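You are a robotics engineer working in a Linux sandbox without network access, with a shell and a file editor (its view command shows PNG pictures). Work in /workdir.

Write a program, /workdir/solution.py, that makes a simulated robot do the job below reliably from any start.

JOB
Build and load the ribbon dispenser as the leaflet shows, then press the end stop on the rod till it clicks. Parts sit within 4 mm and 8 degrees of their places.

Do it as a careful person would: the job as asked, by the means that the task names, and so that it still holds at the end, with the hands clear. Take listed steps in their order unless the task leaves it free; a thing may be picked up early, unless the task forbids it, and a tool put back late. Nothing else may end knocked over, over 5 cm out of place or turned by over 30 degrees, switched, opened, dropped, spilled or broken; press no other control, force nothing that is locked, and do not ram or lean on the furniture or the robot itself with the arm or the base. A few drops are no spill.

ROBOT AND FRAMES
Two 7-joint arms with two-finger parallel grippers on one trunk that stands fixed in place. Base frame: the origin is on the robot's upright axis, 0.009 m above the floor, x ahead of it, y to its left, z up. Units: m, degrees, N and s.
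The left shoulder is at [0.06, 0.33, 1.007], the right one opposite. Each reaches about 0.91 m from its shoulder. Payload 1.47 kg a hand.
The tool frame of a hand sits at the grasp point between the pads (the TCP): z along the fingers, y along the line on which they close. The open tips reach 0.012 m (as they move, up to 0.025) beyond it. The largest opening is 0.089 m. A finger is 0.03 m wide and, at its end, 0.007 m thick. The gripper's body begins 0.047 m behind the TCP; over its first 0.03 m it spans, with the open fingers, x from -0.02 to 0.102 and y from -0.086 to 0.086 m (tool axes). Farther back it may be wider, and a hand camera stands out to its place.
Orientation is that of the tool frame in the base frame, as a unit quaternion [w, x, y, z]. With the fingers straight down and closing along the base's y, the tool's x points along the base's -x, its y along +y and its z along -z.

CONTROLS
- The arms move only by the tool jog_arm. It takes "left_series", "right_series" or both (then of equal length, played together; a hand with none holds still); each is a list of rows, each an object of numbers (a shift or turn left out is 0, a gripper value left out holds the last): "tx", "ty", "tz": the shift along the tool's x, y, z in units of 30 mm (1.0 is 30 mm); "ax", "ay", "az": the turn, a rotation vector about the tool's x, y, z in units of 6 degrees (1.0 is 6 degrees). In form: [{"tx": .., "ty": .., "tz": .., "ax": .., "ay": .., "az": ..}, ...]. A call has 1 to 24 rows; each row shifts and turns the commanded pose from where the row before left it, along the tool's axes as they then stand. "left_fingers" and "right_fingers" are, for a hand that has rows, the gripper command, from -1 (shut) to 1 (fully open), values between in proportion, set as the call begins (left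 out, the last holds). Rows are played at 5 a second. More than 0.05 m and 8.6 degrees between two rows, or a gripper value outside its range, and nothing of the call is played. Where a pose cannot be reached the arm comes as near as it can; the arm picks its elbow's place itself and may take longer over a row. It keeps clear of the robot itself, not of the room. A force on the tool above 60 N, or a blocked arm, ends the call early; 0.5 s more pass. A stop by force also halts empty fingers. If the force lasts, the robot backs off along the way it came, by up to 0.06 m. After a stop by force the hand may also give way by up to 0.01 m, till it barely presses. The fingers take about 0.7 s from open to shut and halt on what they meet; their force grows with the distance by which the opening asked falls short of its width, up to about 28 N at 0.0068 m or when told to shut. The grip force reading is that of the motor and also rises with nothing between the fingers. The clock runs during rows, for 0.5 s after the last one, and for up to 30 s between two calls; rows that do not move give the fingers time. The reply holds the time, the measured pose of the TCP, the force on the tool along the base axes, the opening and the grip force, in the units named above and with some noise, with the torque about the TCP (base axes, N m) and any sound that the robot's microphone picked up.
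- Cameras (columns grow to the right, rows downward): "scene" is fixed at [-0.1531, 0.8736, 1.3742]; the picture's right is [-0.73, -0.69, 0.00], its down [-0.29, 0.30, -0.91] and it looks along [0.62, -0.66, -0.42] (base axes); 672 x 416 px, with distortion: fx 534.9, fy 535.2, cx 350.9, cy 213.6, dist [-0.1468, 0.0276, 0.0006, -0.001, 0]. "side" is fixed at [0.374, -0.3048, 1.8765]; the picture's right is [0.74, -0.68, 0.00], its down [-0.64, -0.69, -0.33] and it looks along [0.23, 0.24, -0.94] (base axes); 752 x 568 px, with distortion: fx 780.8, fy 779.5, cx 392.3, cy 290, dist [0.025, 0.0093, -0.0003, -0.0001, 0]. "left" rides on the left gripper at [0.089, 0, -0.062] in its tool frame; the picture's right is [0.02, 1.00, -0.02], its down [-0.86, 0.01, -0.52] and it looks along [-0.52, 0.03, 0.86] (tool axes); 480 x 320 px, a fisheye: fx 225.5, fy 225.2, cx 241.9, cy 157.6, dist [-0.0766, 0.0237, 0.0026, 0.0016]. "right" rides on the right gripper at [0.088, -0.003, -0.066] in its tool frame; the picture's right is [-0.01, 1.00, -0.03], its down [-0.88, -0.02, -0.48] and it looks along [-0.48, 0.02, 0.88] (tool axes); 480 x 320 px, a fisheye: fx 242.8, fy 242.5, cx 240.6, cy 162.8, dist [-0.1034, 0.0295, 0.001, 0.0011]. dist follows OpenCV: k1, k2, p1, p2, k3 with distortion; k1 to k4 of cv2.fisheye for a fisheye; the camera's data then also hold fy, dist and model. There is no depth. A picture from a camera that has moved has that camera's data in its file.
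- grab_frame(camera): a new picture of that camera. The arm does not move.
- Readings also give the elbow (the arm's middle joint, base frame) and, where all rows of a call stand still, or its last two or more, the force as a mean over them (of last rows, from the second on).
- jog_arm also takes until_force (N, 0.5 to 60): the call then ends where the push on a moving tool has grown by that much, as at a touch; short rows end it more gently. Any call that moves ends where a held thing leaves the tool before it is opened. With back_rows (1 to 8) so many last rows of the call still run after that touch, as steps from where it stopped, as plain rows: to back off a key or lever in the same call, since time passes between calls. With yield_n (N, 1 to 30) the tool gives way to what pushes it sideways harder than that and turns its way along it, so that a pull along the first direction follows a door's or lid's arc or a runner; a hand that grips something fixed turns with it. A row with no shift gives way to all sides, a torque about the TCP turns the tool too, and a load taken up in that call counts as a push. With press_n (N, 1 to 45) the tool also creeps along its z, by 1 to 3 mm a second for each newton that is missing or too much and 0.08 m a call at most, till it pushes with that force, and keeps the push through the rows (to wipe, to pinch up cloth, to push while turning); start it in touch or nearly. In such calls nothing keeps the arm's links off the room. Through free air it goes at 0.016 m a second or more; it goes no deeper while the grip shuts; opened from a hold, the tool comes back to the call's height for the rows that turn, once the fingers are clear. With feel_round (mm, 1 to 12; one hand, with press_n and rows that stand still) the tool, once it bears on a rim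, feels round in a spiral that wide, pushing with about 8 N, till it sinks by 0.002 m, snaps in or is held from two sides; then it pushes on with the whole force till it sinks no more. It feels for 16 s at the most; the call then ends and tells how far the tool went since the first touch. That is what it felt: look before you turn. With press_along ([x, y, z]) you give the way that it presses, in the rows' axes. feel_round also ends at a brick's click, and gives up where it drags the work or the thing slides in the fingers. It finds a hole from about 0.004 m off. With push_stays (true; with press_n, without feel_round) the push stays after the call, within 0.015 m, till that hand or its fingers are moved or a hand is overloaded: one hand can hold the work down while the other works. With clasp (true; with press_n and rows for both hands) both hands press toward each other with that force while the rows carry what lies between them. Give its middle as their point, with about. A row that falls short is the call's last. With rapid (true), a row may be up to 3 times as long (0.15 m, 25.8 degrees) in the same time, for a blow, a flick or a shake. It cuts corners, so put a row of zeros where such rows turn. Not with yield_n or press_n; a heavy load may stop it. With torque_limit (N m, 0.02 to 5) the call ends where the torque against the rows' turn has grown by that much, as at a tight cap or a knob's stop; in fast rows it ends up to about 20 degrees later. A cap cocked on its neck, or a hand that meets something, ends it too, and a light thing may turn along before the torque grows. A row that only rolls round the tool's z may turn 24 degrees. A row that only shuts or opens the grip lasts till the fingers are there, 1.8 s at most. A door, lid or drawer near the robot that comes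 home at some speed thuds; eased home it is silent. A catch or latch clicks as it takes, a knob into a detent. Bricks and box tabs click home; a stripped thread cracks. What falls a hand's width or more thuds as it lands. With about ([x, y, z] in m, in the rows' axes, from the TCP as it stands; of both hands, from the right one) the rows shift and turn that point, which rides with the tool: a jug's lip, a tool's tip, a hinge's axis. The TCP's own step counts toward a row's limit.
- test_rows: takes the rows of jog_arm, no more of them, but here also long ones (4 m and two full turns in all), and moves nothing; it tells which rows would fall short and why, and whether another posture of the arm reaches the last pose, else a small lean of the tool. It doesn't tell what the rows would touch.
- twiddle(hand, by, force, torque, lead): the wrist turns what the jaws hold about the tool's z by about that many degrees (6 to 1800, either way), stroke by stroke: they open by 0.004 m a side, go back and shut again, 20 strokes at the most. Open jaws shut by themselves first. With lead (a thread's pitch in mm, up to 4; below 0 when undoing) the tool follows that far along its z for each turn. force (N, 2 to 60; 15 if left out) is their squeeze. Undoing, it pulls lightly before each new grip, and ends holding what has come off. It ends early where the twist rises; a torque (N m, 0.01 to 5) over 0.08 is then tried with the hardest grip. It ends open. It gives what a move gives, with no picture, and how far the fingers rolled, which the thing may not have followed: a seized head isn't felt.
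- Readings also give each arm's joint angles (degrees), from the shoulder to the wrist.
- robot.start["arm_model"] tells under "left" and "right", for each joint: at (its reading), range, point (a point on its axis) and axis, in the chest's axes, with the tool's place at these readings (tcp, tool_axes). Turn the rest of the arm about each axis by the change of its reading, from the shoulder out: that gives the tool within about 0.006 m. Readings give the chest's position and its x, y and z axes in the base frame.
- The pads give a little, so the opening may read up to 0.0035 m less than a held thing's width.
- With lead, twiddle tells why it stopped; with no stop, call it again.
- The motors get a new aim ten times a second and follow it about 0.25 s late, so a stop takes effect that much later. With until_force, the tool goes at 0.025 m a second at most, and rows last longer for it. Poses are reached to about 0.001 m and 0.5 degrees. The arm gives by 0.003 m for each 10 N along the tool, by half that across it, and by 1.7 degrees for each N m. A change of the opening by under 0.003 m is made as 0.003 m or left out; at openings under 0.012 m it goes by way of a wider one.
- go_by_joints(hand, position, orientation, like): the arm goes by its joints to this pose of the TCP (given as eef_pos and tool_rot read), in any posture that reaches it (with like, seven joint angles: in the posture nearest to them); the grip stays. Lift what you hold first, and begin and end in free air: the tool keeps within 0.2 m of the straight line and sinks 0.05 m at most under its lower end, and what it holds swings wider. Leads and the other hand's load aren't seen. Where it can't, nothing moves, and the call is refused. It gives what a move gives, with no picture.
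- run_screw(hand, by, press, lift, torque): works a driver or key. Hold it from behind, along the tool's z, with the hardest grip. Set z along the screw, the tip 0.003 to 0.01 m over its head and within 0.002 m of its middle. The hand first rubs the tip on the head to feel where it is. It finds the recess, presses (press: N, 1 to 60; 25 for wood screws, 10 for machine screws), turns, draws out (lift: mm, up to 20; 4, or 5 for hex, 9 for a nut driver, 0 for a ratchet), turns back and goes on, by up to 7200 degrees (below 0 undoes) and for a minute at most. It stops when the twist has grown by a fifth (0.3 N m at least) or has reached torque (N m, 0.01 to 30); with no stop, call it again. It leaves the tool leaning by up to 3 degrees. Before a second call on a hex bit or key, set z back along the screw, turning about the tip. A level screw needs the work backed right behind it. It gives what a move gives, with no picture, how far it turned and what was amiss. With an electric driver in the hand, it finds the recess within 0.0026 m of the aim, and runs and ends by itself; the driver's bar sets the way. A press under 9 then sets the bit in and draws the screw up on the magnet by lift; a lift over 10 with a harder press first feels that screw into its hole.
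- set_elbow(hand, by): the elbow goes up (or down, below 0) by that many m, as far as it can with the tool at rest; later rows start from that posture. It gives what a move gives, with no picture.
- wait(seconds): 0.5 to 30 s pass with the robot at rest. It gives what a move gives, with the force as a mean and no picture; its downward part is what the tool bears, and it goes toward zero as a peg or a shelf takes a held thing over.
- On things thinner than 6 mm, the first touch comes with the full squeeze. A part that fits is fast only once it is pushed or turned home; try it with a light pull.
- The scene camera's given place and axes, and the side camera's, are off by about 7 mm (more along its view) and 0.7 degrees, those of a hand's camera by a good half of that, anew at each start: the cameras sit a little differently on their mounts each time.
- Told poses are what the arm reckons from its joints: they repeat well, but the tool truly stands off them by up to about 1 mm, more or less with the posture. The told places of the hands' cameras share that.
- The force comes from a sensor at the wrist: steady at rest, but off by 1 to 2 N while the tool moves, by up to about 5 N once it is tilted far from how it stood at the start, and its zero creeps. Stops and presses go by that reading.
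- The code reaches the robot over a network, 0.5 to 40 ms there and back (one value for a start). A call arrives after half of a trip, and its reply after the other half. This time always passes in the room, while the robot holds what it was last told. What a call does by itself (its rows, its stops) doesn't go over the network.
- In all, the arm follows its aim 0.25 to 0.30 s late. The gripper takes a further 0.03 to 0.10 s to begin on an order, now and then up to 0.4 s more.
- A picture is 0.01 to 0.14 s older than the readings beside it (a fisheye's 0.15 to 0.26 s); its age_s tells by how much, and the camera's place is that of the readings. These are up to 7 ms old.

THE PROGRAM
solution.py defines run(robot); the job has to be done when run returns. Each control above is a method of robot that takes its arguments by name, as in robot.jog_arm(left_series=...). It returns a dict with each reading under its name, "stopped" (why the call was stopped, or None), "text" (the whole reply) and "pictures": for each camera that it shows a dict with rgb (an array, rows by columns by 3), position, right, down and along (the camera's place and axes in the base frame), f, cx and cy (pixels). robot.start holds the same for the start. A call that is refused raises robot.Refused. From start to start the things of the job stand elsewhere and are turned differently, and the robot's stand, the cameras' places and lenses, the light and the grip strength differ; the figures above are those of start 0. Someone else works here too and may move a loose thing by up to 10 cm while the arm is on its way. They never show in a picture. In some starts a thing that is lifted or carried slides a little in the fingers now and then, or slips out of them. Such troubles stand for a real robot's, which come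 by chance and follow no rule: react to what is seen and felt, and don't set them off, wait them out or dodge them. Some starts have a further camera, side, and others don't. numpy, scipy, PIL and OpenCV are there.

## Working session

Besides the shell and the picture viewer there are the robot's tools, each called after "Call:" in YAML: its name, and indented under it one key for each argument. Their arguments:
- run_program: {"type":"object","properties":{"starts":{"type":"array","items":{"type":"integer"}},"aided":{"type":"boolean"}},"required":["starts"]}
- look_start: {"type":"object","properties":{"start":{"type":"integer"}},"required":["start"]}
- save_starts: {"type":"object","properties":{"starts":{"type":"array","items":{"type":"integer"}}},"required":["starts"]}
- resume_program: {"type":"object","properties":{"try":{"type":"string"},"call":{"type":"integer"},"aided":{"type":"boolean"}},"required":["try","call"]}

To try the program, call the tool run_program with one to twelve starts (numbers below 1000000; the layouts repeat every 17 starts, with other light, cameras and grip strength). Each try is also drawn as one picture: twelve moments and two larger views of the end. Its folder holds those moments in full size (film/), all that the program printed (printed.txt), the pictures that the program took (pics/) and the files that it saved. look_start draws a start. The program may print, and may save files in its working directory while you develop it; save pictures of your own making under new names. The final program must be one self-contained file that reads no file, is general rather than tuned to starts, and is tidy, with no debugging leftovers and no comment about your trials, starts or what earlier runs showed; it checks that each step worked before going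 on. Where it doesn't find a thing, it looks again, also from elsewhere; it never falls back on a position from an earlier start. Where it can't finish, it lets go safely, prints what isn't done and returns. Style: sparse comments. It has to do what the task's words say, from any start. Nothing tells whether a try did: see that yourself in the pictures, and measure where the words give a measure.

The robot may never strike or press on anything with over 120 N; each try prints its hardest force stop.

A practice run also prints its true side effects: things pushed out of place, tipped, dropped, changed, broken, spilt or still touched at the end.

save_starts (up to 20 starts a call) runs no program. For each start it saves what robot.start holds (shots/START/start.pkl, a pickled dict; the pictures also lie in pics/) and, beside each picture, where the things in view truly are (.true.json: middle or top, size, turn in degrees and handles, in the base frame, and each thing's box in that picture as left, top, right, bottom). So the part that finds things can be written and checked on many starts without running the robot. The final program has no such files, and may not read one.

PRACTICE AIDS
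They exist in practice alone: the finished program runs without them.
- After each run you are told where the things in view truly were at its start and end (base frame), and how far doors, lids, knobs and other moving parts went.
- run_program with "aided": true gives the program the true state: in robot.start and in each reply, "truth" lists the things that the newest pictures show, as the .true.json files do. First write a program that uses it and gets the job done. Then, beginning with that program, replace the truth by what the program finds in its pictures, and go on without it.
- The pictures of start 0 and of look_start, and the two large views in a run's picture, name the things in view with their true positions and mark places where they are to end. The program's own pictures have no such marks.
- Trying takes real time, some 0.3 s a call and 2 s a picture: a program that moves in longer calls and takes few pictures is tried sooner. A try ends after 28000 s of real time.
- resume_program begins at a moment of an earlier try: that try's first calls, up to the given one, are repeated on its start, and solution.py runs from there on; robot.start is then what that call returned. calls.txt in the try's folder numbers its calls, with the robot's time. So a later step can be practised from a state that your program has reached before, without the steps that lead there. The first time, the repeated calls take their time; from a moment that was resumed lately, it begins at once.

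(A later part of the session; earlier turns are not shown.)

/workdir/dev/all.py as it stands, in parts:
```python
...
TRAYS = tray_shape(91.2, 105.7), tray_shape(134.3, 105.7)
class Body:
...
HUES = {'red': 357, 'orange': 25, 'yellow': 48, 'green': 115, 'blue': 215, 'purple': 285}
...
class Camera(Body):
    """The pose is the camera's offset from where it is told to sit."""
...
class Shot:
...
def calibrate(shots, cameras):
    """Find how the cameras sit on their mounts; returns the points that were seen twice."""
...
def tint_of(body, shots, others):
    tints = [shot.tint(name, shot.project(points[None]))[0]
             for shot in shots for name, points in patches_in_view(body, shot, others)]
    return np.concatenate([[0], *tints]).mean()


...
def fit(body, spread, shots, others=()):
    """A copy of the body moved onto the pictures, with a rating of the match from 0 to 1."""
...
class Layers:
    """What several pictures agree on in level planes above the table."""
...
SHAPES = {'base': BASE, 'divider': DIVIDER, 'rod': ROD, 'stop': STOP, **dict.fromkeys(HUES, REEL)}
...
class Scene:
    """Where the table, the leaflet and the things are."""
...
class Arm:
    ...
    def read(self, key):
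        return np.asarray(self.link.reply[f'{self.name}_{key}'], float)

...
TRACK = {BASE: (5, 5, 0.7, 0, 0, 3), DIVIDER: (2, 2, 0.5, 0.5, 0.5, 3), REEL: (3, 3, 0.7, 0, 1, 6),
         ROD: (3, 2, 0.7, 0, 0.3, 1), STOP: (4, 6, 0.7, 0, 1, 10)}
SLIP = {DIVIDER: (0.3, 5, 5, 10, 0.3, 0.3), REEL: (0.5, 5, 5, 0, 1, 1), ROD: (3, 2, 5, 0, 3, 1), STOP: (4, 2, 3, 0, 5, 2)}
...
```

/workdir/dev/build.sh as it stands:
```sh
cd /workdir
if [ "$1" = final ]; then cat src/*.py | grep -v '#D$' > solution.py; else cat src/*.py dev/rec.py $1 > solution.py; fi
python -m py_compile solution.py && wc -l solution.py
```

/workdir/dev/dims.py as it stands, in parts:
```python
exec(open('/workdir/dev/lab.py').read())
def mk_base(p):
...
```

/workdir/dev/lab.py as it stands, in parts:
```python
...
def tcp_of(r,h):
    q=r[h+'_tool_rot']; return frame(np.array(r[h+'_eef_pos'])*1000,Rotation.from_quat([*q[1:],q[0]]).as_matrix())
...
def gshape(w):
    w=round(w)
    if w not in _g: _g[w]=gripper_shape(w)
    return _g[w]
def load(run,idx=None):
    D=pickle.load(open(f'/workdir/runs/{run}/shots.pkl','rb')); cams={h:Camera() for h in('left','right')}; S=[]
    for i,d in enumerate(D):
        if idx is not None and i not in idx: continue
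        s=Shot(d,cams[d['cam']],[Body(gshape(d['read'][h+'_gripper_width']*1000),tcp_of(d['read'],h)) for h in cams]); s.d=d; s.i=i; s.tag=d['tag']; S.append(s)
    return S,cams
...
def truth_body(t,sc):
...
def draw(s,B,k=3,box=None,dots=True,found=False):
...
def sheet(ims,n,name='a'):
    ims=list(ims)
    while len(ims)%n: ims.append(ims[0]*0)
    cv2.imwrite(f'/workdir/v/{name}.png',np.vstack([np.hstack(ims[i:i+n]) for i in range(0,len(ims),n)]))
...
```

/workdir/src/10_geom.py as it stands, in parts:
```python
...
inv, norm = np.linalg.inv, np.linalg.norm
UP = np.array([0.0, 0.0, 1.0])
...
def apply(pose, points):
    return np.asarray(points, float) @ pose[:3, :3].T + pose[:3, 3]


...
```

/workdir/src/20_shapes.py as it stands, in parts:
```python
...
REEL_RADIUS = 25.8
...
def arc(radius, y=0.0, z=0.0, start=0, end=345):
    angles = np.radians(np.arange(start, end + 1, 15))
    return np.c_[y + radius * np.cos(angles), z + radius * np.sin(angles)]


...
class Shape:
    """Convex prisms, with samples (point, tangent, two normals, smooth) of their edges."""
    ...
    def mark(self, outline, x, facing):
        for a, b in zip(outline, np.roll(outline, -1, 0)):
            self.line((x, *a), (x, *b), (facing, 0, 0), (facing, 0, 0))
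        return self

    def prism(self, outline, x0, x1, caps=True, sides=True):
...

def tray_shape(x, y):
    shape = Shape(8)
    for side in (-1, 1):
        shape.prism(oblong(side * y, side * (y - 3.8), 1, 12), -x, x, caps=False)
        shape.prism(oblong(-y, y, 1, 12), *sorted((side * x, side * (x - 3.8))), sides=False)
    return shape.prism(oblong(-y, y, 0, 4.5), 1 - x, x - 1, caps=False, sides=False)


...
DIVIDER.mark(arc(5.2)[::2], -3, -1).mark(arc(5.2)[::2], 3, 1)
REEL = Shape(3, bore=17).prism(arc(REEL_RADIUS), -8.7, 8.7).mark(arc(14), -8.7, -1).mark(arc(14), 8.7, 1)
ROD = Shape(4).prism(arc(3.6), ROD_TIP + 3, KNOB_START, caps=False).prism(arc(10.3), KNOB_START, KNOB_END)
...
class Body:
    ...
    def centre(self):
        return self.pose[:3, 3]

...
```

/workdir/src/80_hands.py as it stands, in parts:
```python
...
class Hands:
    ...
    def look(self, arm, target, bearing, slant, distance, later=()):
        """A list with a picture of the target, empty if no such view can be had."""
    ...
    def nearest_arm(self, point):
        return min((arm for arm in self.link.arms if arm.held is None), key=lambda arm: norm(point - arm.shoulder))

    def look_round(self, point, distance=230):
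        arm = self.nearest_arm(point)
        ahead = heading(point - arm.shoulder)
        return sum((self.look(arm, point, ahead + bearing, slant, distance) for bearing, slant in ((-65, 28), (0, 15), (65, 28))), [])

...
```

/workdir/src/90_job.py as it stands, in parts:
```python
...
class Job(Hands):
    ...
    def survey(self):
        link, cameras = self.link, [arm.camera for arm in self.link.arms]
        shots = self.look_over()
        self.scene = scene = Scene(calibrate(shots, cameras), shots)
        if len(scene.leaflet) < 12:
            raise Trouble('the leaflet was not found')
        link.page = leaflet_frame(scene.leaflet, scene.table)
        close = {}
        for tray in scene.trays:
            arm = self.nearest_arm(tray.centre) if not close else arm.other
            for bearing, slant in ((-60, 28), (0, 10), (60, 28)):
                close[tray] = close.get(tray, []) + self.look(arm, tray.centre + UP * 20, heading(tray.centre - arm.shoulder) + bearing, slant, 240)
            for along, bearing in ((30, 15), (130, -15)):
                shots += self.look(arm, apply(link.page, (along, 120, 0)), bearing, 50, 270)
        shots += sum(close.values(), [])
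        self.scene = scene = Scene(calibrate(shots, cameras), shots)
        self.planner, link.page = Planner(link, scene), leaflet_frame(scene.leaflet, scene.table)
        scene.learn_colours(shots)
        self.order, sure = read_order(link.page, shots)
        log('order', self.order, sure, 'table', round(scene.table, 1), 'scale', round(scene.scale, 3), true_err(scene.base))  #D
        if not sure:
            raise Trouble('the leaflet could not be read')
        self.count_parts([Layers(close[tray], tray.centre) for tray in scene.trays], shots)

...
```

```bash
cd /workdir && python - <<'E'
import re
p='src/90_job.py'; s=open(p).read()
old=s[s.index("        close = {}\n"):s.index("        self.scene = scene = Scene(calibrate(shots, cameras), shots)\n        self.planner")]
new='''        close, first = [], self.nearest_arm(scene.trays[0].centre)
        for tray, arm in zip(scene.trays, (first, first.other)):
            close.append(self.look_round(tray.centre + UP * 20, 240, arm))
            for along, bearing in ((30, 15), (130, -15)):
                shots += self.look(arm, apply(link.page, (along, 120, 0)), bearing, 50, 270)
        shots += close[0] + close[1]
'''
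s=s.replace(old,new)
s=s.replace("[Layers(close[tray], tray.centre) for tray in scene.trays]","[Layers(views, tray.centre) for views, tray in zip(close, scene.trays)]")
open(p,'w').write(s)
p='src/80_hands.py'; s=open(p).read()
s=s.replace('''    def look_round(self, point, distance=230):
        arm = self.nearest_arm(point)
''','''    def look_round(self, point, distance, arm=None):
        arm = arm or self.nearest_arm(point)
''')
open(p,'w').write(s)
E
bash dev/build.sh
```

```text
1657 solution.py
```

Call:
run_program:
  starts: [0]
  aided: true

```text
start 0: the program ran to its end; ended at 596 s after 453 calls; force stops 0; side effects: none; picture: runs/015_start0/film.png
truly, at the start (base frame, m): dispenser base middle [0.705, 0.038, 0.738], turned -153.0 degrees; green ribbon reel middle [0.593, 0.262, 0.741], turned 32.0 degrees; orange ribbon reel middle [0.652, 0.359, 0.741], turned 26.0 degrees; purple ribbon reel middle [0.565, 0.305, 0.74], turned -72.0 degrees; red ribbon reel middle [0.679, 0.316, 0.742], turned 83.0 degrees; blue ribbon reel middle [0.706, 0.273, 0.742], turned 88.0 degrees; yellow ribbon reel middle [0.62, 0.218, 0.74], turned -41.0 degrees; divider middle [0.771, -0.167, 0.735], turned 80.0 degrees; divider middle [0.758, -0.224, 0.735], turned 87.0 degrees; divider middle [0.761, -0.268, 0.735], turned 95.0 degrees; divider middle [0.748, -0.293, 0.735], turned 80.0 degrees; divider middle [0.731, -0.352, 0.735], turned 79.0 degrees; dispenser rod middle [0.682, -0.238, 0.73], turned -56.0 degrees; end stop middle [0.644, -0.166, 0.727], turned -10.0 degrees; reel tray middle [0.636, 0.289, 0.721], turned -58.0 degrees
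truly, at the end (base frame, m): dispenser base middle [0.639, 0.032, 0.738], turned -93.0 degrees; green ribbon reel middle [0.644, 0.105, 0.748], turned -3.0 degrees; orange ribbon reel middle [0.642, 0.076, 0.747], turned -4.0 degrees; purple ribbon reel middle [0.64, 0.047, 0.747], turned 2.0 degrees; red ribbon reel middle [0.638, 0.017, 0.748], turned -3.0 degrees; blue ribbon reel middle [0.637, -0.012, 0.747], turned -5.0 degrees; yellow ribbon reel middle [0.635, -0.043, 0.748], turned -5.0 degrees; divider middle [0.636, -0.027, 0.742], turned 87.0 degrees; divider middle [0.637, 0.003, 0.742], turned 87.0 degrees; divider middle [0.639, 0.033, 0.742], turned 86.0 degrees; divider middle [0.641, 0.062, 0.742], turned 86.0 degrees; divider middle [0.643, 0.092, 0.742], turned 86.0 degrees; dispenser rod middle [0.683, -0.237, 0.73], turned 172.0 degrees; end stop middle [0.643, -0.166, 0.727], turned -10.0 degrees; divider tray middle [0.696, -0.24, 0.72], turned -100.0 degrees; dispenser leaflet middle [0.994, -0.024, 0.843], turned -75.0 degrees
```

```bash
cd /workdir && cat runs/015_start0/log.txt
```

```text
0 == finding the parts and reading the leaflet
9 swing refused left [463.7 230.  940.8]
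26 swing refused right [ 463.7 -230.   940.8]
83 order ['green', 'orange', 'purple', 'red', 'blue', 'yellow'] True table 710.1 scale 0.965 [-0.4  0.7 -1. ]
83   red [(0.73, array([ 0.1,  0.6, -0.2]))]
83   orange [(0.63, array([-0.4,  0.5,  0.5]))]
83   yellow [(0.62, array([0. , 0.7, 0.7]))]
83   green [(0.67, array([-0.5, -0. ,  0.8]))]
83   blue [(0.78, array([ 0.3,  0.4, -0.5]))]
83   purple [(0.67, array([0.4, 0.3, 0.7]))]
83   divider [(0.76, array([-0.5,  0.4, -0.7])), (0.73, array([-1.,  1., -0.])), (0.69, array([-0.9,  0.9, -0.5])), (0.69, array([-1. ,  1.1, -0.5])), (0.62, array([-0.2,  0.8, -0.6]))]
83   rod [(0.74, array([-0.4,  0.7,  0.4]))]
83   stop [(0.71, array([-0.9,  0.1, -1. ]))]
83 == setting the base
87   track base 0.71 [0.8 0.7 0.1] true err [ 0.4  1.4 -0.9]
87   label 1 left 0.39893120527267456
87   place [(0.93, array([640. ,  39.4]), -90), (0.99, array([620. ,  39.4]), -90)]
87  take base left 1.13 yaw, lean 27 [ -0. -10.]
94   track base 0.79 [-0.4 -0.5 -0.3] true err [-0.   0.9 -1.2]
97   down [-0.1  0.1 -0.  -0.2  0.1  0.1] False
98   gripped 68.8 68.5
102   set down [-0.2  0.8  0.3]
109   track base 0.81 [0.1 0.9 0.1] true err [ 0.1  1.2 -0.9]
114   track base 0.7 [-0.9 -0.4 -0.7] true err [-0.8  0.9 -1.6]
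114   label -1 left 0.3991197347640991
114 == fitting the dividers
114   seated? divider [145.5 131.7  -6. ] False
114  take divider right 0.1 yaw, lean -10 [  0.6 -20.3]
118   track divider 0.83 [-0.7 -0.1 -0.4] true err [-1.8  0.8 -0.5]
121   down [-0.   0.2  0.3 -0.1  0.1 -0.1] False
122   gripped 5.5 5.8
131   track base 0.7 [ 0.2 -0.1  1.2] true err [-0.6  0.7 -0.4]
131   watch 0.7 in hand [ 0.  -1.1  0.2 -0.5 -0.3  1.1] base [-0.9  0.7 -0.7] part [-0.9 -0.  -0.2]
137   slot 15.5 -0.2 [-1.9 -2.1  4.4]
144   track base 0.74 [ 0.3 -0.8 -0.1] true err [-0.6  0.9 -0.8]
144   track divider 0.78 [-1.1  0.2 -0.3] true err [-1.3  0.6 -0.6]
144   seated? divider [-0.5 -0.6 -0.4] True
144 == fitting the dividers
144   seated? divider [229.7 122.8  -7.3] True
144  take divider right 0.09 yaw, lean -3 [  0.2 -19.1]
149   track divider 0.79 [ 0.4 -0.2  0. ] true err [-0.6  0.9 -0.4]
152   down [-0.6  0.   0.1  0.1  0.1 -0.1] False
153   gripped 5.5 5.8
163   track base 0.69 [0.2 0.  0.2] true err [-0.5  1.  -0.6]
163   watch 0.69 in hand [-0.2  0.5 -0.3 -0.9 -0.3  1. ] base [-0.7  0.9 -0.8] part [-0.8 -0.3 -0.7]
169   slot 14.9 14.1 [ 0.1  0.5 -0.2]
175   track base 0.67 [-0.3 -0.8  0.2] true err [-1.   1.1 -0.6]
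175   watch 0.71 in hand [-0.1 -0.2  0.3  3.6 -0.   0.1] base [-1.2  1.  -0.7] part [-0.6 -0.2 -0.5]
181   slot 14.7 14.7 [-1.8 -1.7  2.7]
187   track base 0.66 [ 0.2  0.2 -0.1] true err [-1.1  0.2 -0.8]
187   watch 0.73 in hand [-0.1  0.5 -0.  -0.7  0.1 -0.2] base [-1.3  0.1 -0.9] part [-0.4 -0.5 -0.8]
193   slot 15.3 -0.8 [ 0.3 -0.3  0.6]
199   track base 0.74 [ 0.2 -2.3 -0.2] true err [-1.1  0.8 -1.1]
199   track divider 0.85 [-0.8  0.5 -0.3] true err [-1.7  0.3 -1.4]
199   seated? divider [-0.4 -1.3 -0.9] True
199 == fitting the dividers
199   seated? divider [297.3 134.2  -7. ] False
199  take divider right 0.66 yaw, lean 5 [ 0.3 -9.6]
204   track divider 0.8 [-1.  -0.6 -0. ] true err [-2.   0.2 -0.5]
209   down [ 0.2 -0.1 -0.2 -0.   0.  -0.1] False
210   gripped 5.5 5.8
218   track base 0.63 [ 0.1 -0.1  0.7] true err [-0.9  0.7 -0.4]
218   watch 0.64 in hand [-0.4 -1.   0.4 -2.  -0.2  0.8] base [-1.   0.6 -0.5] part [-0.5 -0.7 -0. ]
224   slot 15.3 -0.5 [-1.6 -0.6  4.2]
230   track base 0.78 [-0.3 -1.  -0.2] true err [-1.3  0.6 -0.7]
230   track divider 0.8 [-1.1  0.6 -0.4] true err [-2.   0.8 -0.8]
230   seated? divider [-0.2 -0.7 -0.7] True
230 == fitting the dividers
230   seated? divider [350.5 125.9  -7.5] False
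230  take divider right 0.1 yaw, lean -10 [  0.3 -20.4]
235   track divider 0.82 [-0.7 -0.1 -0.4] true err [-0.9  0.7 -1.1]
240   down [ 0.3 -0.6 -0.3  0.   0.1 -0.1] False
241   gripped 5.5 5.8
249   track base 0.61 [ 0.3  0.3 -0.1] true err [-1.   0.9 -0.7]
249   watch 0.69 in hand [-0.3 -0.6  0.2 -0.1 -0.2  1. ] base [-1.   0.8 -0.8] part [-0.4  0.3 -0.8]
255   slot 14.9 -0.8 [-2.5 -1.1  3.9]
262   track base 0.73 [-0.1 -1.1  0. ] true err [-1.1  0.6 -0.7]
262   track divider 0.81 [-1.   0.5 -0.3] true err [-1.3  0.4 -1.3]
262   seated? divider [ 0.1 -0.9 -1.1] True
262 == fitting the dividers
262   seated? divider [439.2 113.5  -7.5] False
262  take divider right 0.1 yaw, lean -10 [  0.3 -20.3]
267   track divider 0.8 [-0.9  0.5 -0.3] true err [-1.3  0.8 -1. ]
272   down [ 0.5  0.4 -0.5 -0.2 -0.  -0. ] False
273   gripped 5.5 5.8
281   track base 0.58 [-0.1 -0.  -0.1] true err [-1.2  0.6 -0.9]
281   watch 0.66 in hand [-0.1 -1.1  0.5  0.1 -0.1  0.8] base [-1.1  0.6 -0.9] part [-0.2  0.2 -0.5]
287   slot 14.8 -1.2 [-2.1 -1.3  4. ]
294   track base 0.69 [-0.1 -1.   0. ] true err [-0.2  0.5 -0.8]
294   track divider 0.82 [-1.1  0.1  0.4] true err [-1.9  0.5 -1. ]
294   seated? divider [-0.2 -1.2 -0.8] True
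294 == loading the reels
294   seated? green [-151.5  -59.9   -6.2] False
294  take green left 0.0 yaw, lean -148 [-0.  -0.1]
301   track green 0.61 [-4.  -0.4 -0.4] true err [-4.5 -0.4  0.4]
301  take green left 0.0 yaw, lean -148 [-1.2 -0.1]
305   track green 0.68 [ 0.2  0.2 -0.3] true err [-4.3 -0.3  0.1]
310   down [-0.3  0.4 -0.1  0.1 -0.1 -0. ] False
311   gripped 17.3 16.9
315   track base 0.71 [ 0.9 -0.1  0.1] true err [ 0.7  0.4 -0.7]
315   watch 0.6 in hand [ -0.5 -11.1  -9.2 -15.    1.    0.5] base [ 0.7  0.3 -0.8] part [-8.   1.4 -9.9]
320   lowered [-0.4 -0.5 -0.1] [-0.3  0.   0.4]
327   track base 0.69 [0.2 0.3 0.4] true err [ 0.9  0.7 -0.4]
327   track green 0.58 [-1.9 -2.  -0.6] true err [-1.8 -0.  -0.6]
327   seated? green [ 2.5 -2.1 -1. ] True
327 == loading the reels
327   seated? orange [-282.1   -8.2   -6.9] False
327  take orange left 0.0 yaw, lean -148 [ 0.8 -0.1]
332   track orange 0.59 [-2.7 -1.3 -0.7] true err [-3.1 -0.8 -0.3]
335   down [-0.2 -0.4  0.2 -0.1  0.1  0.2] False
336   gripped 16.8 16.9
340   track base 0.75 [-0.3 -0.1 -0.4] true err [ 0.6  0.6 -0.8]
340   watch 0.62 in hand [ 0.7 -8.6 -7.1  0.   1.2  0.1] base [ 0.6  0.6 -0.9] part [-5.5  0.5 -8.3]
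345   lowered [-0.4 -0.4 -0.8] [ 0.1 -0.1  0.2]
352   track base 0.72 [ 0.4 -0.1  0.1] true err [ 1.   0.5 -0.8]
352   track orange 0.58 [-0.6 -2.5 -0.2] true err [-0.3 -1.1 -0.2]
352   seated? orange [ 2.4 -0.8 -0.3] True
352 == loading the reels
352   seated? purple [-252.9  -90.6   -7.3] False
352  take purple left 0.0 yaw, lean 108 [-0.1 -0.1]
357   track purple 0.56 [-0.6  2.6 -0.7] true err [-0.2  0.9  0. ]
362   down [ 0.2  0.2 -0.1 -0.2 -0.1  0.1] False
363   gripped 16.8 16.9
367   track base 0.76 [-0.4 -0.3 -0.3] true err [ 0.5  0.2 -1. ]
367   watch 0.59 in hand [ 0.3 -5.6 -6.  -0.  -0.6 -1.3] base [ 0.5  0.2 -1.1] part [-5.1  0.6 -6.7]
372   lowered [-0.5 -0.2 -0.6] [0.  0.  0.1]
379   track base 0.73 [-0.1  0.5  0.1] true err [ 0.4  0.7 -1. ]
379   track purple 0.51 [ 0.  -1.5 -0.1] true err [ 0.5 -1.4 -0.4]
379   seated? purple [ 2.   0.3 -0.2] True
379 == loading the reels
379   seated? red [-300.7   22.8   -6. ] False
379  take red left 0.01 yaw, lean 84 [-0.7  0.1]
384   track red 0.6 [ 1.   0.8 -0.7] true err [ 1.1  1.4 -0.9]
387   down [-0.3  0.3  0.1 -0.2  0.  -0.2] False
388   gripped 17.3 16.9
392   track base 0.76 [-0.  -0.2 -0. ] true err [ 0.4  0.4 -1. ]
392   watch 0.54 in hand [ -0.8   2.9  -6.3 -15.   -1.    0.5] base [ 0.4  0.6 -1. ] part [-1.2  0.4 -3.6]
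395   lowered [0.2 2.2 1. ] [0.1 0.1 0.1]
400   off goal left [-2.2  0.3  0.4  0.2  2.4  0.1] None
403   track base 0.75 [ 0.1 -0.6 -0.1] true err [ 0.5  0.  -1.1]
403   track red 0.51 [-1.3 -1.4 -0.4] true err [-0.8 -0.7 -0.6]
403   seated? red [ 0.9 -1.3 -0.3] True
403 == loading the reels
403   seated? blue [-289.8   52.3   -6.2] False
403  take blue left 0.03 yaw, lean 83 [-0.5  0.1]
408   track blue 0.59 [ 0.1 -1.4 -0.9] true err [ 0.4 -1.  -1.4]
411   down [-0.2 -0.2  0.5 -0.   0.   0.1] False
412   gripped 16.8 16.9
416   track base 0.73 [-0.1  0.8 -0.1] true err [ 0.4  0.8 -1.2]
416   watch 0.63 in hand [-0.7 -1.1 -2.2  0.   0.6  1.1] base [ 0.4  0.9 -1.1] part [-0.1 -0.2 -3.2]
419   lowered [ 0.7 -0.2  2.6] [ 0.2 -0.3  1. ]
426   track base 0.67 [ 0.2 -0.2  0.3] true err [ 0.6  0.7 -0.9]
426   track blue 0.6 [-0.9 -1.7 -0.6] true err [-1.3 -1.6  0. ]
426   seated? blue [ 1.6 -1.2 -0.9] True
426 == loading the reels
426   seated? yellow [-259.3  -30.2   -7.2] False
426  take yellow left 0.03 yaw, lean -41 [-0.  0.]
431   track yellow 0.58 [ 0.1 -1.3 -0.6] true err [ 1.2 -1.6  0.1]
436   down [-0.5  0.3 -0.4 -0.1  0.1  0.1] False
437   gripped 16.8 16.9
441   track base 0.67 [ 0.1  0.  -0.2] true err [ 0.6  0.7 -1. ]
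441   watch 0.55 in hand [-0.5  8.2 -8.9 -0.  -2.   1.2] base [ 0.6  0.6 -1.1] part [-4.9  0.5 -9.5]
446   lowered [-0.4 -0.3 -0.4] [0. 0. 0.]
453   track base 0.65 [-0.3  0.4 -0.1] true err [ 0.4  1.  -1.1]
453   track yellow 0.53 [ 2.1 -1.2 -0.1] true err [ 2.3 -0.2 -0.3]
453   seated? yellow [ 1.4  2.4 -0. ] True
453 END real 590 cpu 30
```

View /workdir/runs/015_start0/film.png

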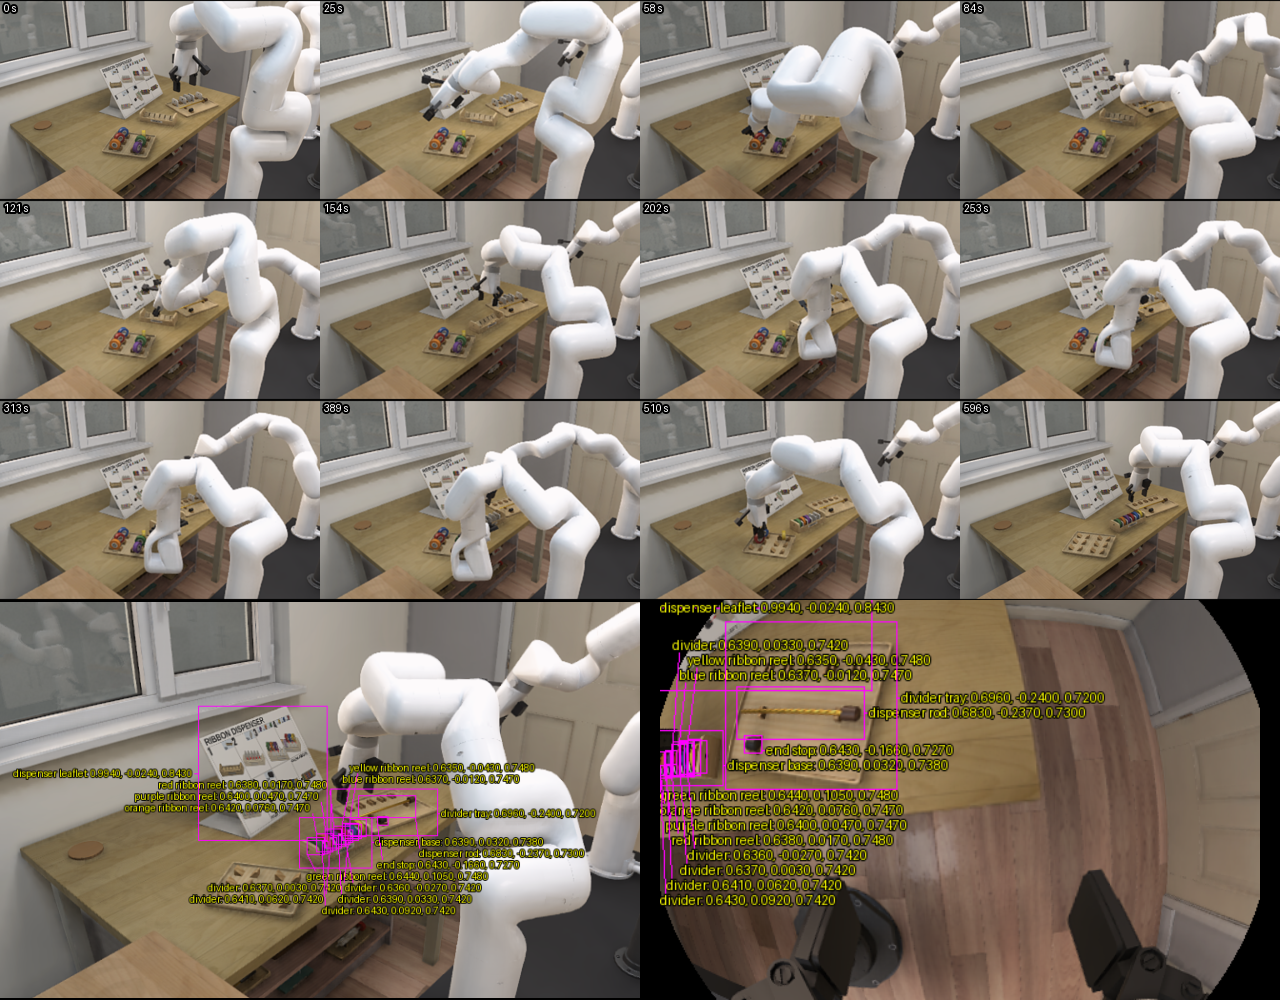

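```bash
cd /workdir
cat >> dev/lab.py <<'E'
def replay(run,calls=None):
    """shots with the cameras and beliefs that the program had"""
    D=pickle.load(open(f'/workdir/runs/{run}/shots.pkl','rb')); S=[]; cams={h:Camera() for h in('left','right')}
    for h,c in cams.items(): c.pose,c.white,c.wood=D[-1]['cams'][h]
    shapes={**SHAPES}
    for i,d in enumerate(D):
        if calls is not None and not any(a<=d['call']<=b for a,b in [c if isinstance(c,tuple) else (c,c) for c in calls]): continue
        s=Shot(d,cams[d['cam']],[Body(gshape(d['read'][h+'_gripper_width']*1000),tcp_of(d['read'],h)) for h in cams]); s.d=d; s.i=d['call']; s.tag=d['tag']
        s.B=[Body(shapes[n] if n else TRAYS[k-1],p,sc,n) for k,(n,p,sc) in enumerate(d['belief'])]
        s.T=[b for b in (truth_body(t,s.B[0].scale if s.B else 1) for t in d['truth'] or []) if b]
        s.tcp=tcp_of(d['read'],d['cam']); S.append(s)
    return S
def nm(L,n): return [b for b in L if b.name==n][0]
E
cat > /tmp/a.py <<'E'
exec(open('/workdir/dev/lab.py').read())
S=replay('015_start0',[301,315,327,332,340,441])
ims=[]
for s in S:
    n=s.tag
    b=nm(s.B,n); print(s.i,n,b.centre, [t.centre for t in s.T if t.name==n])
    ims.append(draw(s,[b]+s.grippers,3,(520,480)))
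sheet(ims,3)
E
python /tmp/a.py
```

```text
301 green [592.54 262.   741.8 ] [array([593., 262., 741.])]
315 green [643.31 106.79 802.69] [array([640., 107., 804.])]
327 green [644.14 106.95 748.05] [array([644., 105., 748.])]
332 orange [651.63 359.51 741.46] [array([652., 359., 741.])]
340 orange [642.24  77.73 814.61] [array([639.,  77., 816.])]
441 yellow [635.12 -41.86 814.5 ] [array([632., -42., 815.])]
```

View /workdir/v/a.png

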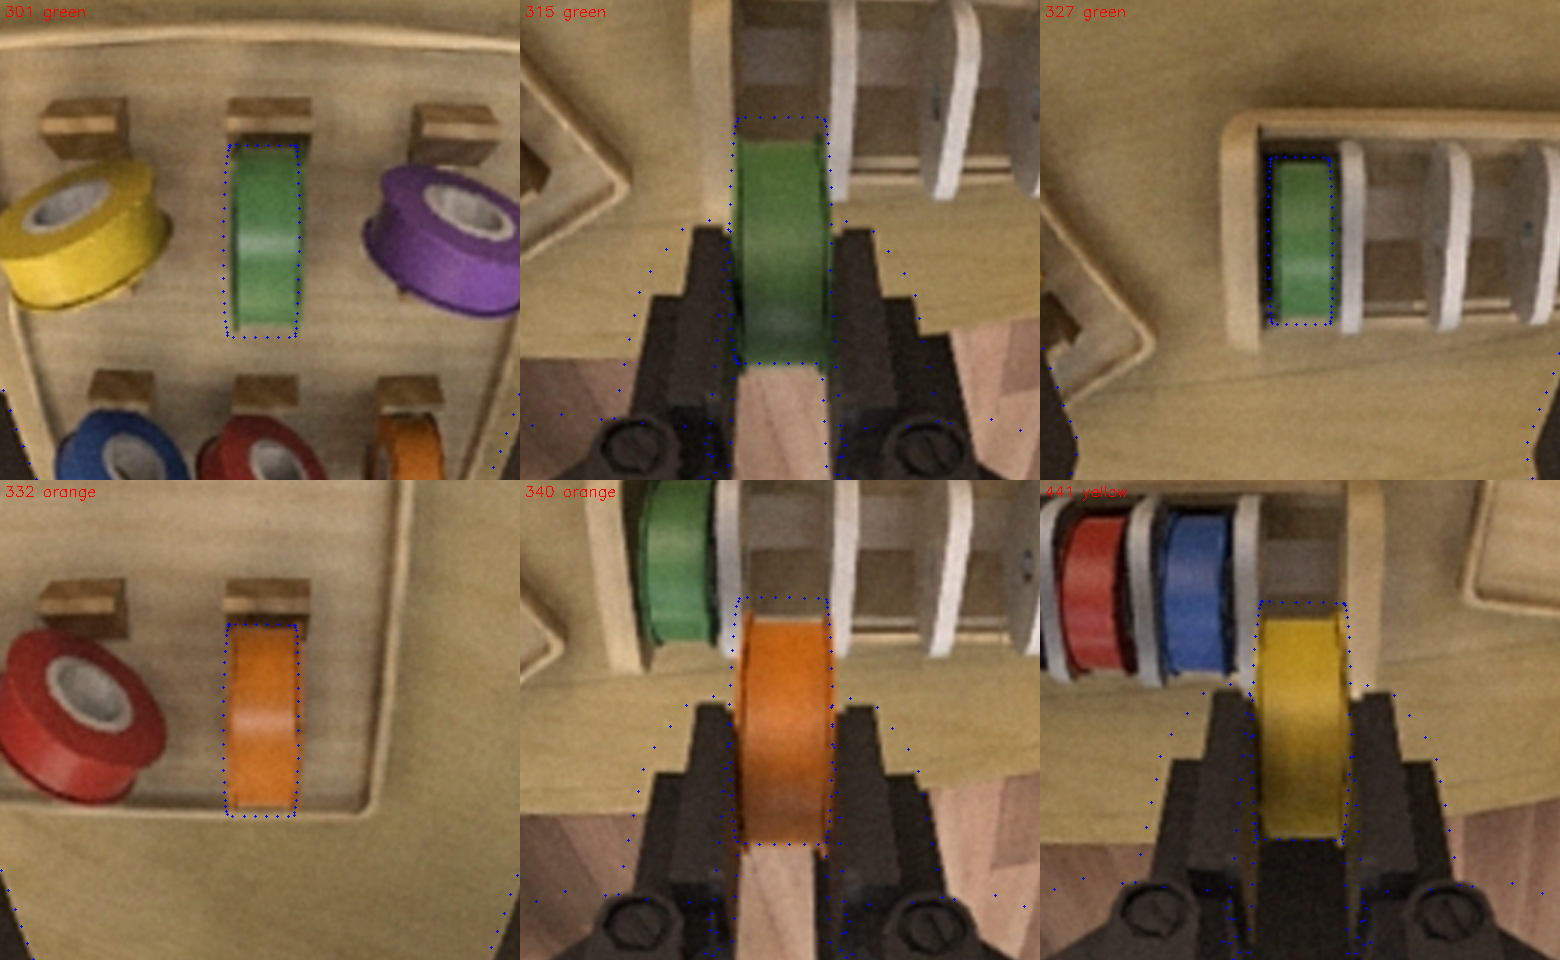

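```bash
cd /workdir && cat dev/p2.py; python - <<'E'
p='src/20_shapes.py'; s=open(p).read()
s=s.replace('''def tray_shape(x, y):''','''def reel_shape():
    shape, rim = Shape(3, bore=17).prism(arc(23.2), -8.7, 8.7, caps=False), arc(REEL_RADIUS)
    for side in (-1, 1):
        shape.prism(rim, *sorted((side * 7.8, side * 8.7)), caps=False, sides=False)
        shape.mark(rim, side * 8.7, side).mark(rim, side * 8.5, -side).mark(arc(14), side * 8.7, side)
    return shape


def tray_shape(x, y):''')
s=s.replace("REEL = Shape(3, bore=17).prism(arc(REEL_RADIUS), -8.7, 8.7).mark(arc(14), -8.7, -1).mark(arc(14), 8.7, 1)","REEL = reel_shape()")
open(p,'w').write(s)
E
cat > /tmp/a.py <<'E'
exec(open('/workdir/dev/lab.py').read())
S=replay('015_start0',[(300,460)])
ims=[]
for s in S:
    n=s.tag
    b=nm(s.B,n); t=nm(s.T,n); held=b.centre[2]>780
    m=fit(b,SLIP[REEL] if held else TRACK[REEL],[s],s.B)
    print(s.i,n,held,round(m.rating,2),b.centre-t.centre,m.centre-t.centre)
    if s.i in (301,315,327,332,340,441): ims.append(draw(s,[m]+s.grippers,3,(420,400)))
sheet(ims,3)
E
python /tmp/a.py
```

```text
def both(b,d,n=3):
    a={}
    for h,sg in (('left',-1),('right',1)):
        p,R=b.cmd[h]; q=p+[0,sg*d,0]; a[h+'_series']=b.rows(h,p,R,q,R,step=abs(d)/n*1.001); b.cmd[h]=q,R
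    b.note(b.r.jog_arm(**a))
def run(robot):
    b=Bot(robot); Z=np.array([0,0,1.]); Y=np.array([0,1.,0]); h='right'; l='left'
    def tr(*n):
        b.snap('side'); print('  T',[(x['centre']) for x in b.rawtruth if x['name'] in ('dispenser base','dispenser rod','end stop')])
    try:
        b.move(l,b.cmd[l][0]+0.001*Y)
        b.move(l,grip=0.035,hold=1); b.move(h,grip=0.035,hold=1)
        for a in (l,h): b.move(a,b.cmd[a][0]+0.07*Z)
        tr(); e=np.array(things(b,'end stop')[0]['centre'])+0.0115*Y; k=np.array(things(b,'dispenser rod')[0]['centre'])-0.1165*Y
        R=tool(0,20)
        for a,p,sg in ((h,k,-1),(l,e,1)):
            p=p-0.015*R[:,2]+sg*0.02*Y
            b.move(a,p+0.07*Z,R,grip=0); b.move(a,p,until_force=4); st(b,a)
        both(b,0.010,5)
        for k in range(18):
            both(b,0.003); r=b.last
            print(round(r['left_eef_pos'][1]-r['right_eef_pos'][1],4),r['left_contact_force'],r['right_contact_force'],r['stopped'],extra(r),end=''); tr()
            if extra(b.last) or abs(r['left_contact_force'][1])>48: break
        print(err(b,l,*b.cmd[l]),err(b,h,*b.cmd[h])); b.snap(l); b.snap(h)
        both(b,-0.003*k-0.01,12)
        for a in (l,h): b.move(a,b.cmd[a][0]+0.1*Z); b.snap(a)
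        tr()
    finally: b.save()
301 green False 0.65 [-0.46 -0.    0.8 ] [-2.94  0.24  1.09]
305 green False 0.61 [-4.47 -0.41  0.42] [-2.45  0.36  0.41]
315 green True 0.55 [ 3.31 -0.21 -1.31] [ 0.24 -0.19 -0.21]
327 green False 0.69 [0.14 1.95 0.05] [ 0.6  -1.45  0.77]
332 orange False 0.55 [-0.37  0.51  0.46] [-1.94  0.1   0.48]
340 orange True 0.57 [ 3.24  0.73 -1.39] [-1.5   0.17 -6.61]
352 orange False 0.52 [ 0.26  1.38 -0.05] [ 0.7  -1.24 -0.41]
357 purple False 0.66 [ 0.38 -1.74  0.7 ] [-0.04  0.97  0.25]
367 purple True 0.6 [ 0.58  0.77 -0.77] [ 1.35  0.48 -0.33]
379 purple False 0.55 [ 0.42  0.13 -0.26] [ 2.27 -1.57  0.65]
384 red False 0.6 [ 0.09  0.58 -0.2 ] [ 0.95  1.5  -0.15]
392 red True 0.6 [1.71 1.01 2.79] [ 1.1   0.49 -0.81]
403 red False 0.51 [ 0.56  0.66 -0.22] [ 0.64 -0.73  0.13]
408 blue False 0.65 [ 0.35  0.42 -0.48] [ 0.65  0.37 -0.32]
416 blue True 0.55 [-0.83  1.43 -0.87] [-2.04  0.95 -7.22]
426 blue False 0.62 [-0.39  0.1   0.65] [ 0.55 -1.85  0.5 ]
431 yellow False 0.61 [ 1.02 -0.32  0.71] [ 0.03 -0.73  0.02]
441 yellow True 0.52 [ 3.12  0.14 -0.5 ] [-1.29  0.49 -7.43]
453 yellow False 0.56 [ 0.25  1.02 -0.25] [ 0.6   0.22 -1.02]
```

View /workdir/v/a.png

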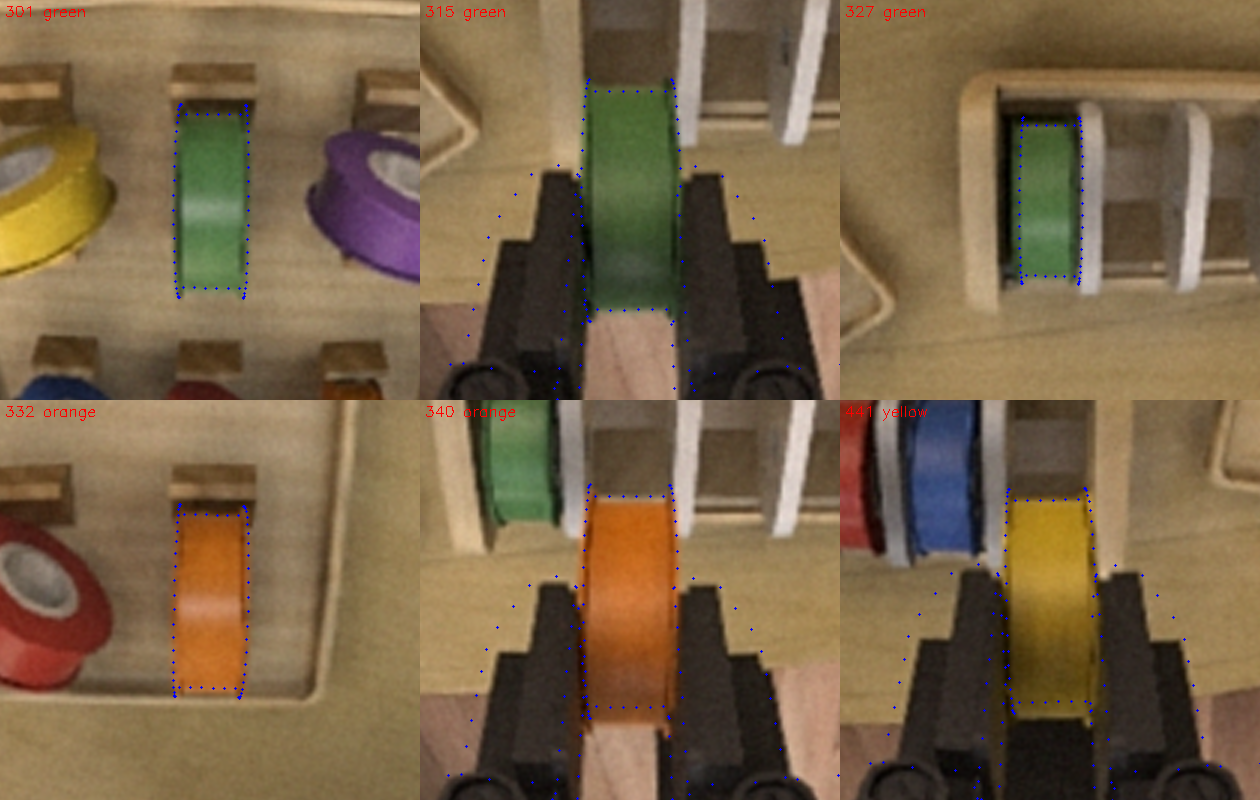

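```bash
cd /workdir && cat > /tmp/a.py <<'E'
exec(open('/workdir/dev/lab.py').read())
S=replay('015_start0',[(123,131),(275,281)])
ims=[]
for s in S:
    print(s.i,s.d['cam'])
    b=max([b for b in s.B if b.name=='divider'],key=lambda b:b.centre[2])
    ims.append(draw(s,[b]+s.grippers,3 if s.d['cam']=='right' else 4,(600,560)))
sheet(ims[:2],2)
E
python /tmp/a.py
```

```text
126 right
131 left
277 right
281 left
```

View /workdir/v/a.png

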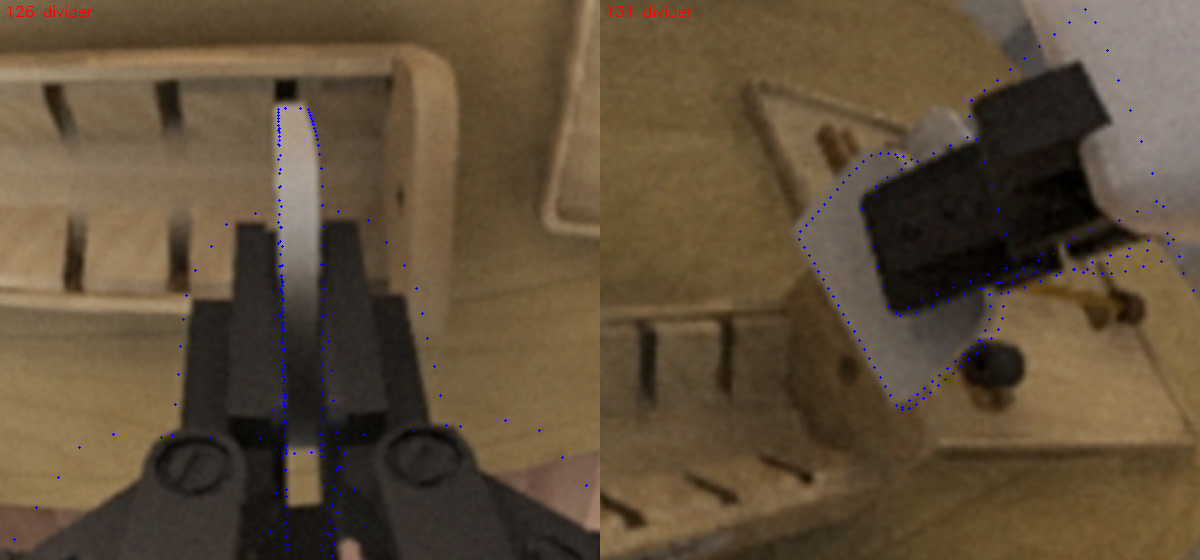

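```bash
cd /workdir && python - <<'E'
p='src/20_shapes.py'; s=open(p).read()
old=s[s.index("def reel_shape"):s.index("def tray_shape")]
s=s.replace(old,'''def reel_shape():
    shape = Shape(1.2, bore=17).prism(arc(23.2), -7.7, 7.7, caps=False)
    shape.step = 5
    for side in (-1, 1):
        shape.prism(arc(REEL_RADIUS), *sorted((side * 7.7, side * 8.7)), sides=False).mark(arc(14), side * 8.7, side)
    return shape


''')
open(p,'w').write(s)
E
cat > /tmp/a.py <<'E'
exec(open('/workdir/dev/lab.py').read())
S=replay('015_start0',[(300,460)])
ims=[]
for s in S:
    n=s.tag
    b=nm(s.B,n); t=nm(s.T,n); held=b.centre[2]>780
    m=fit(b,SLIP[REEL] if held else TRACK[REEL],[s],s.B)
    print(s.i,n,held,round(m.rating,2),b.centre-t.centre,m.centre-t.centre)
E
python /tmp/a.py
```

```text
301 green False 0.55 [-0.46 -0.    0.8 ] [-3.07  0.16  1.28]
305 green False 0.58 [-4.47 -0.41  0.42] [-2.83 -0.23  1.73]
315 green True 0.58 [ 3.31 -0.21 -1.31] [ 2.91 -0.53  1.88]
327 green False 0.48 [0.14 1.95 0.05] [ 0.39 -0.25  0.19]
332 orange False 0.49 [-0.37  0.51  0.46] [-2.04  0.26  0.77]
340 orange True 0.63 [ 3.24  0.73 -1.39] [ 4.13 -0.09  2.15]
352 orange False 0.51 [ 0.26  1.38 -0.05] [ 2.63 -1.31  0.46]
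357 purple False 0.57 [ 0.38 -1.74  0.7 ] [0.58 1.12 0.43]
367 purple True 0.53 [ 0.58  0.77 -0.77] [ 2.25 -0.12  0.61]
379 purple False 0.5 [ 0.42  0.13 -0.26] [ 2.14 -0.25  0.93]
384 red False 0.51 [ 0.09  0.58 -0.2 ] [1.29 1.84 0.41]
392 red True 0.52 [1.71 1.01 2.79] [ 1.45  0.39 -0.43]
403 red False 0.51 [ 0.56  0.66 -0.22] [ 2.23 -0.43  0.55]
408 blue False 0.58 [ 0.35  0.42 -0.48] [ 0.64  0.38 -0.38]
416 blue True 0.59 [-0.83  1.43 -0.87] [2.45 0.68 3.28]
426 blue False 0.55 [-0.39  0.1   0.65] [ 0.88 -1.63  1.59]
431 yellow False 0.53 [ 1.02 -0.32  0.71] [ 0.08 -0.78  0.51]
441 yellow True 0.64 [ 3.12  0.14 -0.5 ] [ 3.23 -0.04  2.67]
453 yellow False 0.47 [ 0.25  1.02 -0.25] [ 0.78  0.3  -0.32]
```

```bash
cd /workdir && cat > /tmp/a.py <<'E'
exec(open('/workdir/dev/lab.py').read())
S=replay('015_start0',[(300,460)])
def mk(r,inner,st=1.2):
    shape = Shape(st, bore=17).prism(arc(r), -7.7, 7.7, caps=False)
    shape.step = 5
    for side in (-1, 1):
        if inner: shape.prism(arc(REEL_RADIUS), *sorted((side * 7.7, side * 8.7)), sides=False)
        else: shape.prism(arc(REEL_RADIUS), *sorted((side * 7.7, side * 8.7)), sides=False,caps=False).mark(arc(REEL_RADIUS),side*8.7,side).mark(arc(REEL_RADIUS),side*8.7,-side)
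        shape.mark(arc(14), side * 8.7, side)
    return shape
sl,tr=SLIP[REEL],TRACK[REEL]
for inner in (1,0):
  for r in (23.2,23.6,24,24.4):
    REEL=mk(r,inner); E=[];R=[];TT=[]
    for s in S:
        n=s.tag
        for b in s.B:
            if b.name in HUES: b.shape=REEL
        b=nm(s.B,n); t=nm(s.T,n); held=b.centre[2]>780
        m=fit(b,sl if held else tr,[s],s.B); E.append(norm(m.centre-t.centre)); R.append(m.rating); TT.append(tint_of(m,[s],[o for o in s.B if o is not b]))
    print(inner,r,np.mean(E).round(2),np.max(E).round(2),np.mean(R).round(2),np.min(R).round(2),np.min(TT).round(2))
E
python /tmp/a.py
```

```text
1 23.2 2.43 4.65 0.54 0.47 0.84
1 23.6 1.82 2.77 0.58 0.53 0.84
1 24 1.48 2.96 0.59 0.53 0.86
1 24.4 2.01 6.37 0.56 0.46 0.86
0 23.2 2.32 4.39 0.59 0.47 0.85
0 23.6 1.85 2.74 0.64 0.57 0.85
0 24 1.53 3.99 0.66 0.58 0.86
0 24.4 2.16 6.21 0.63 0.52 0.86
```

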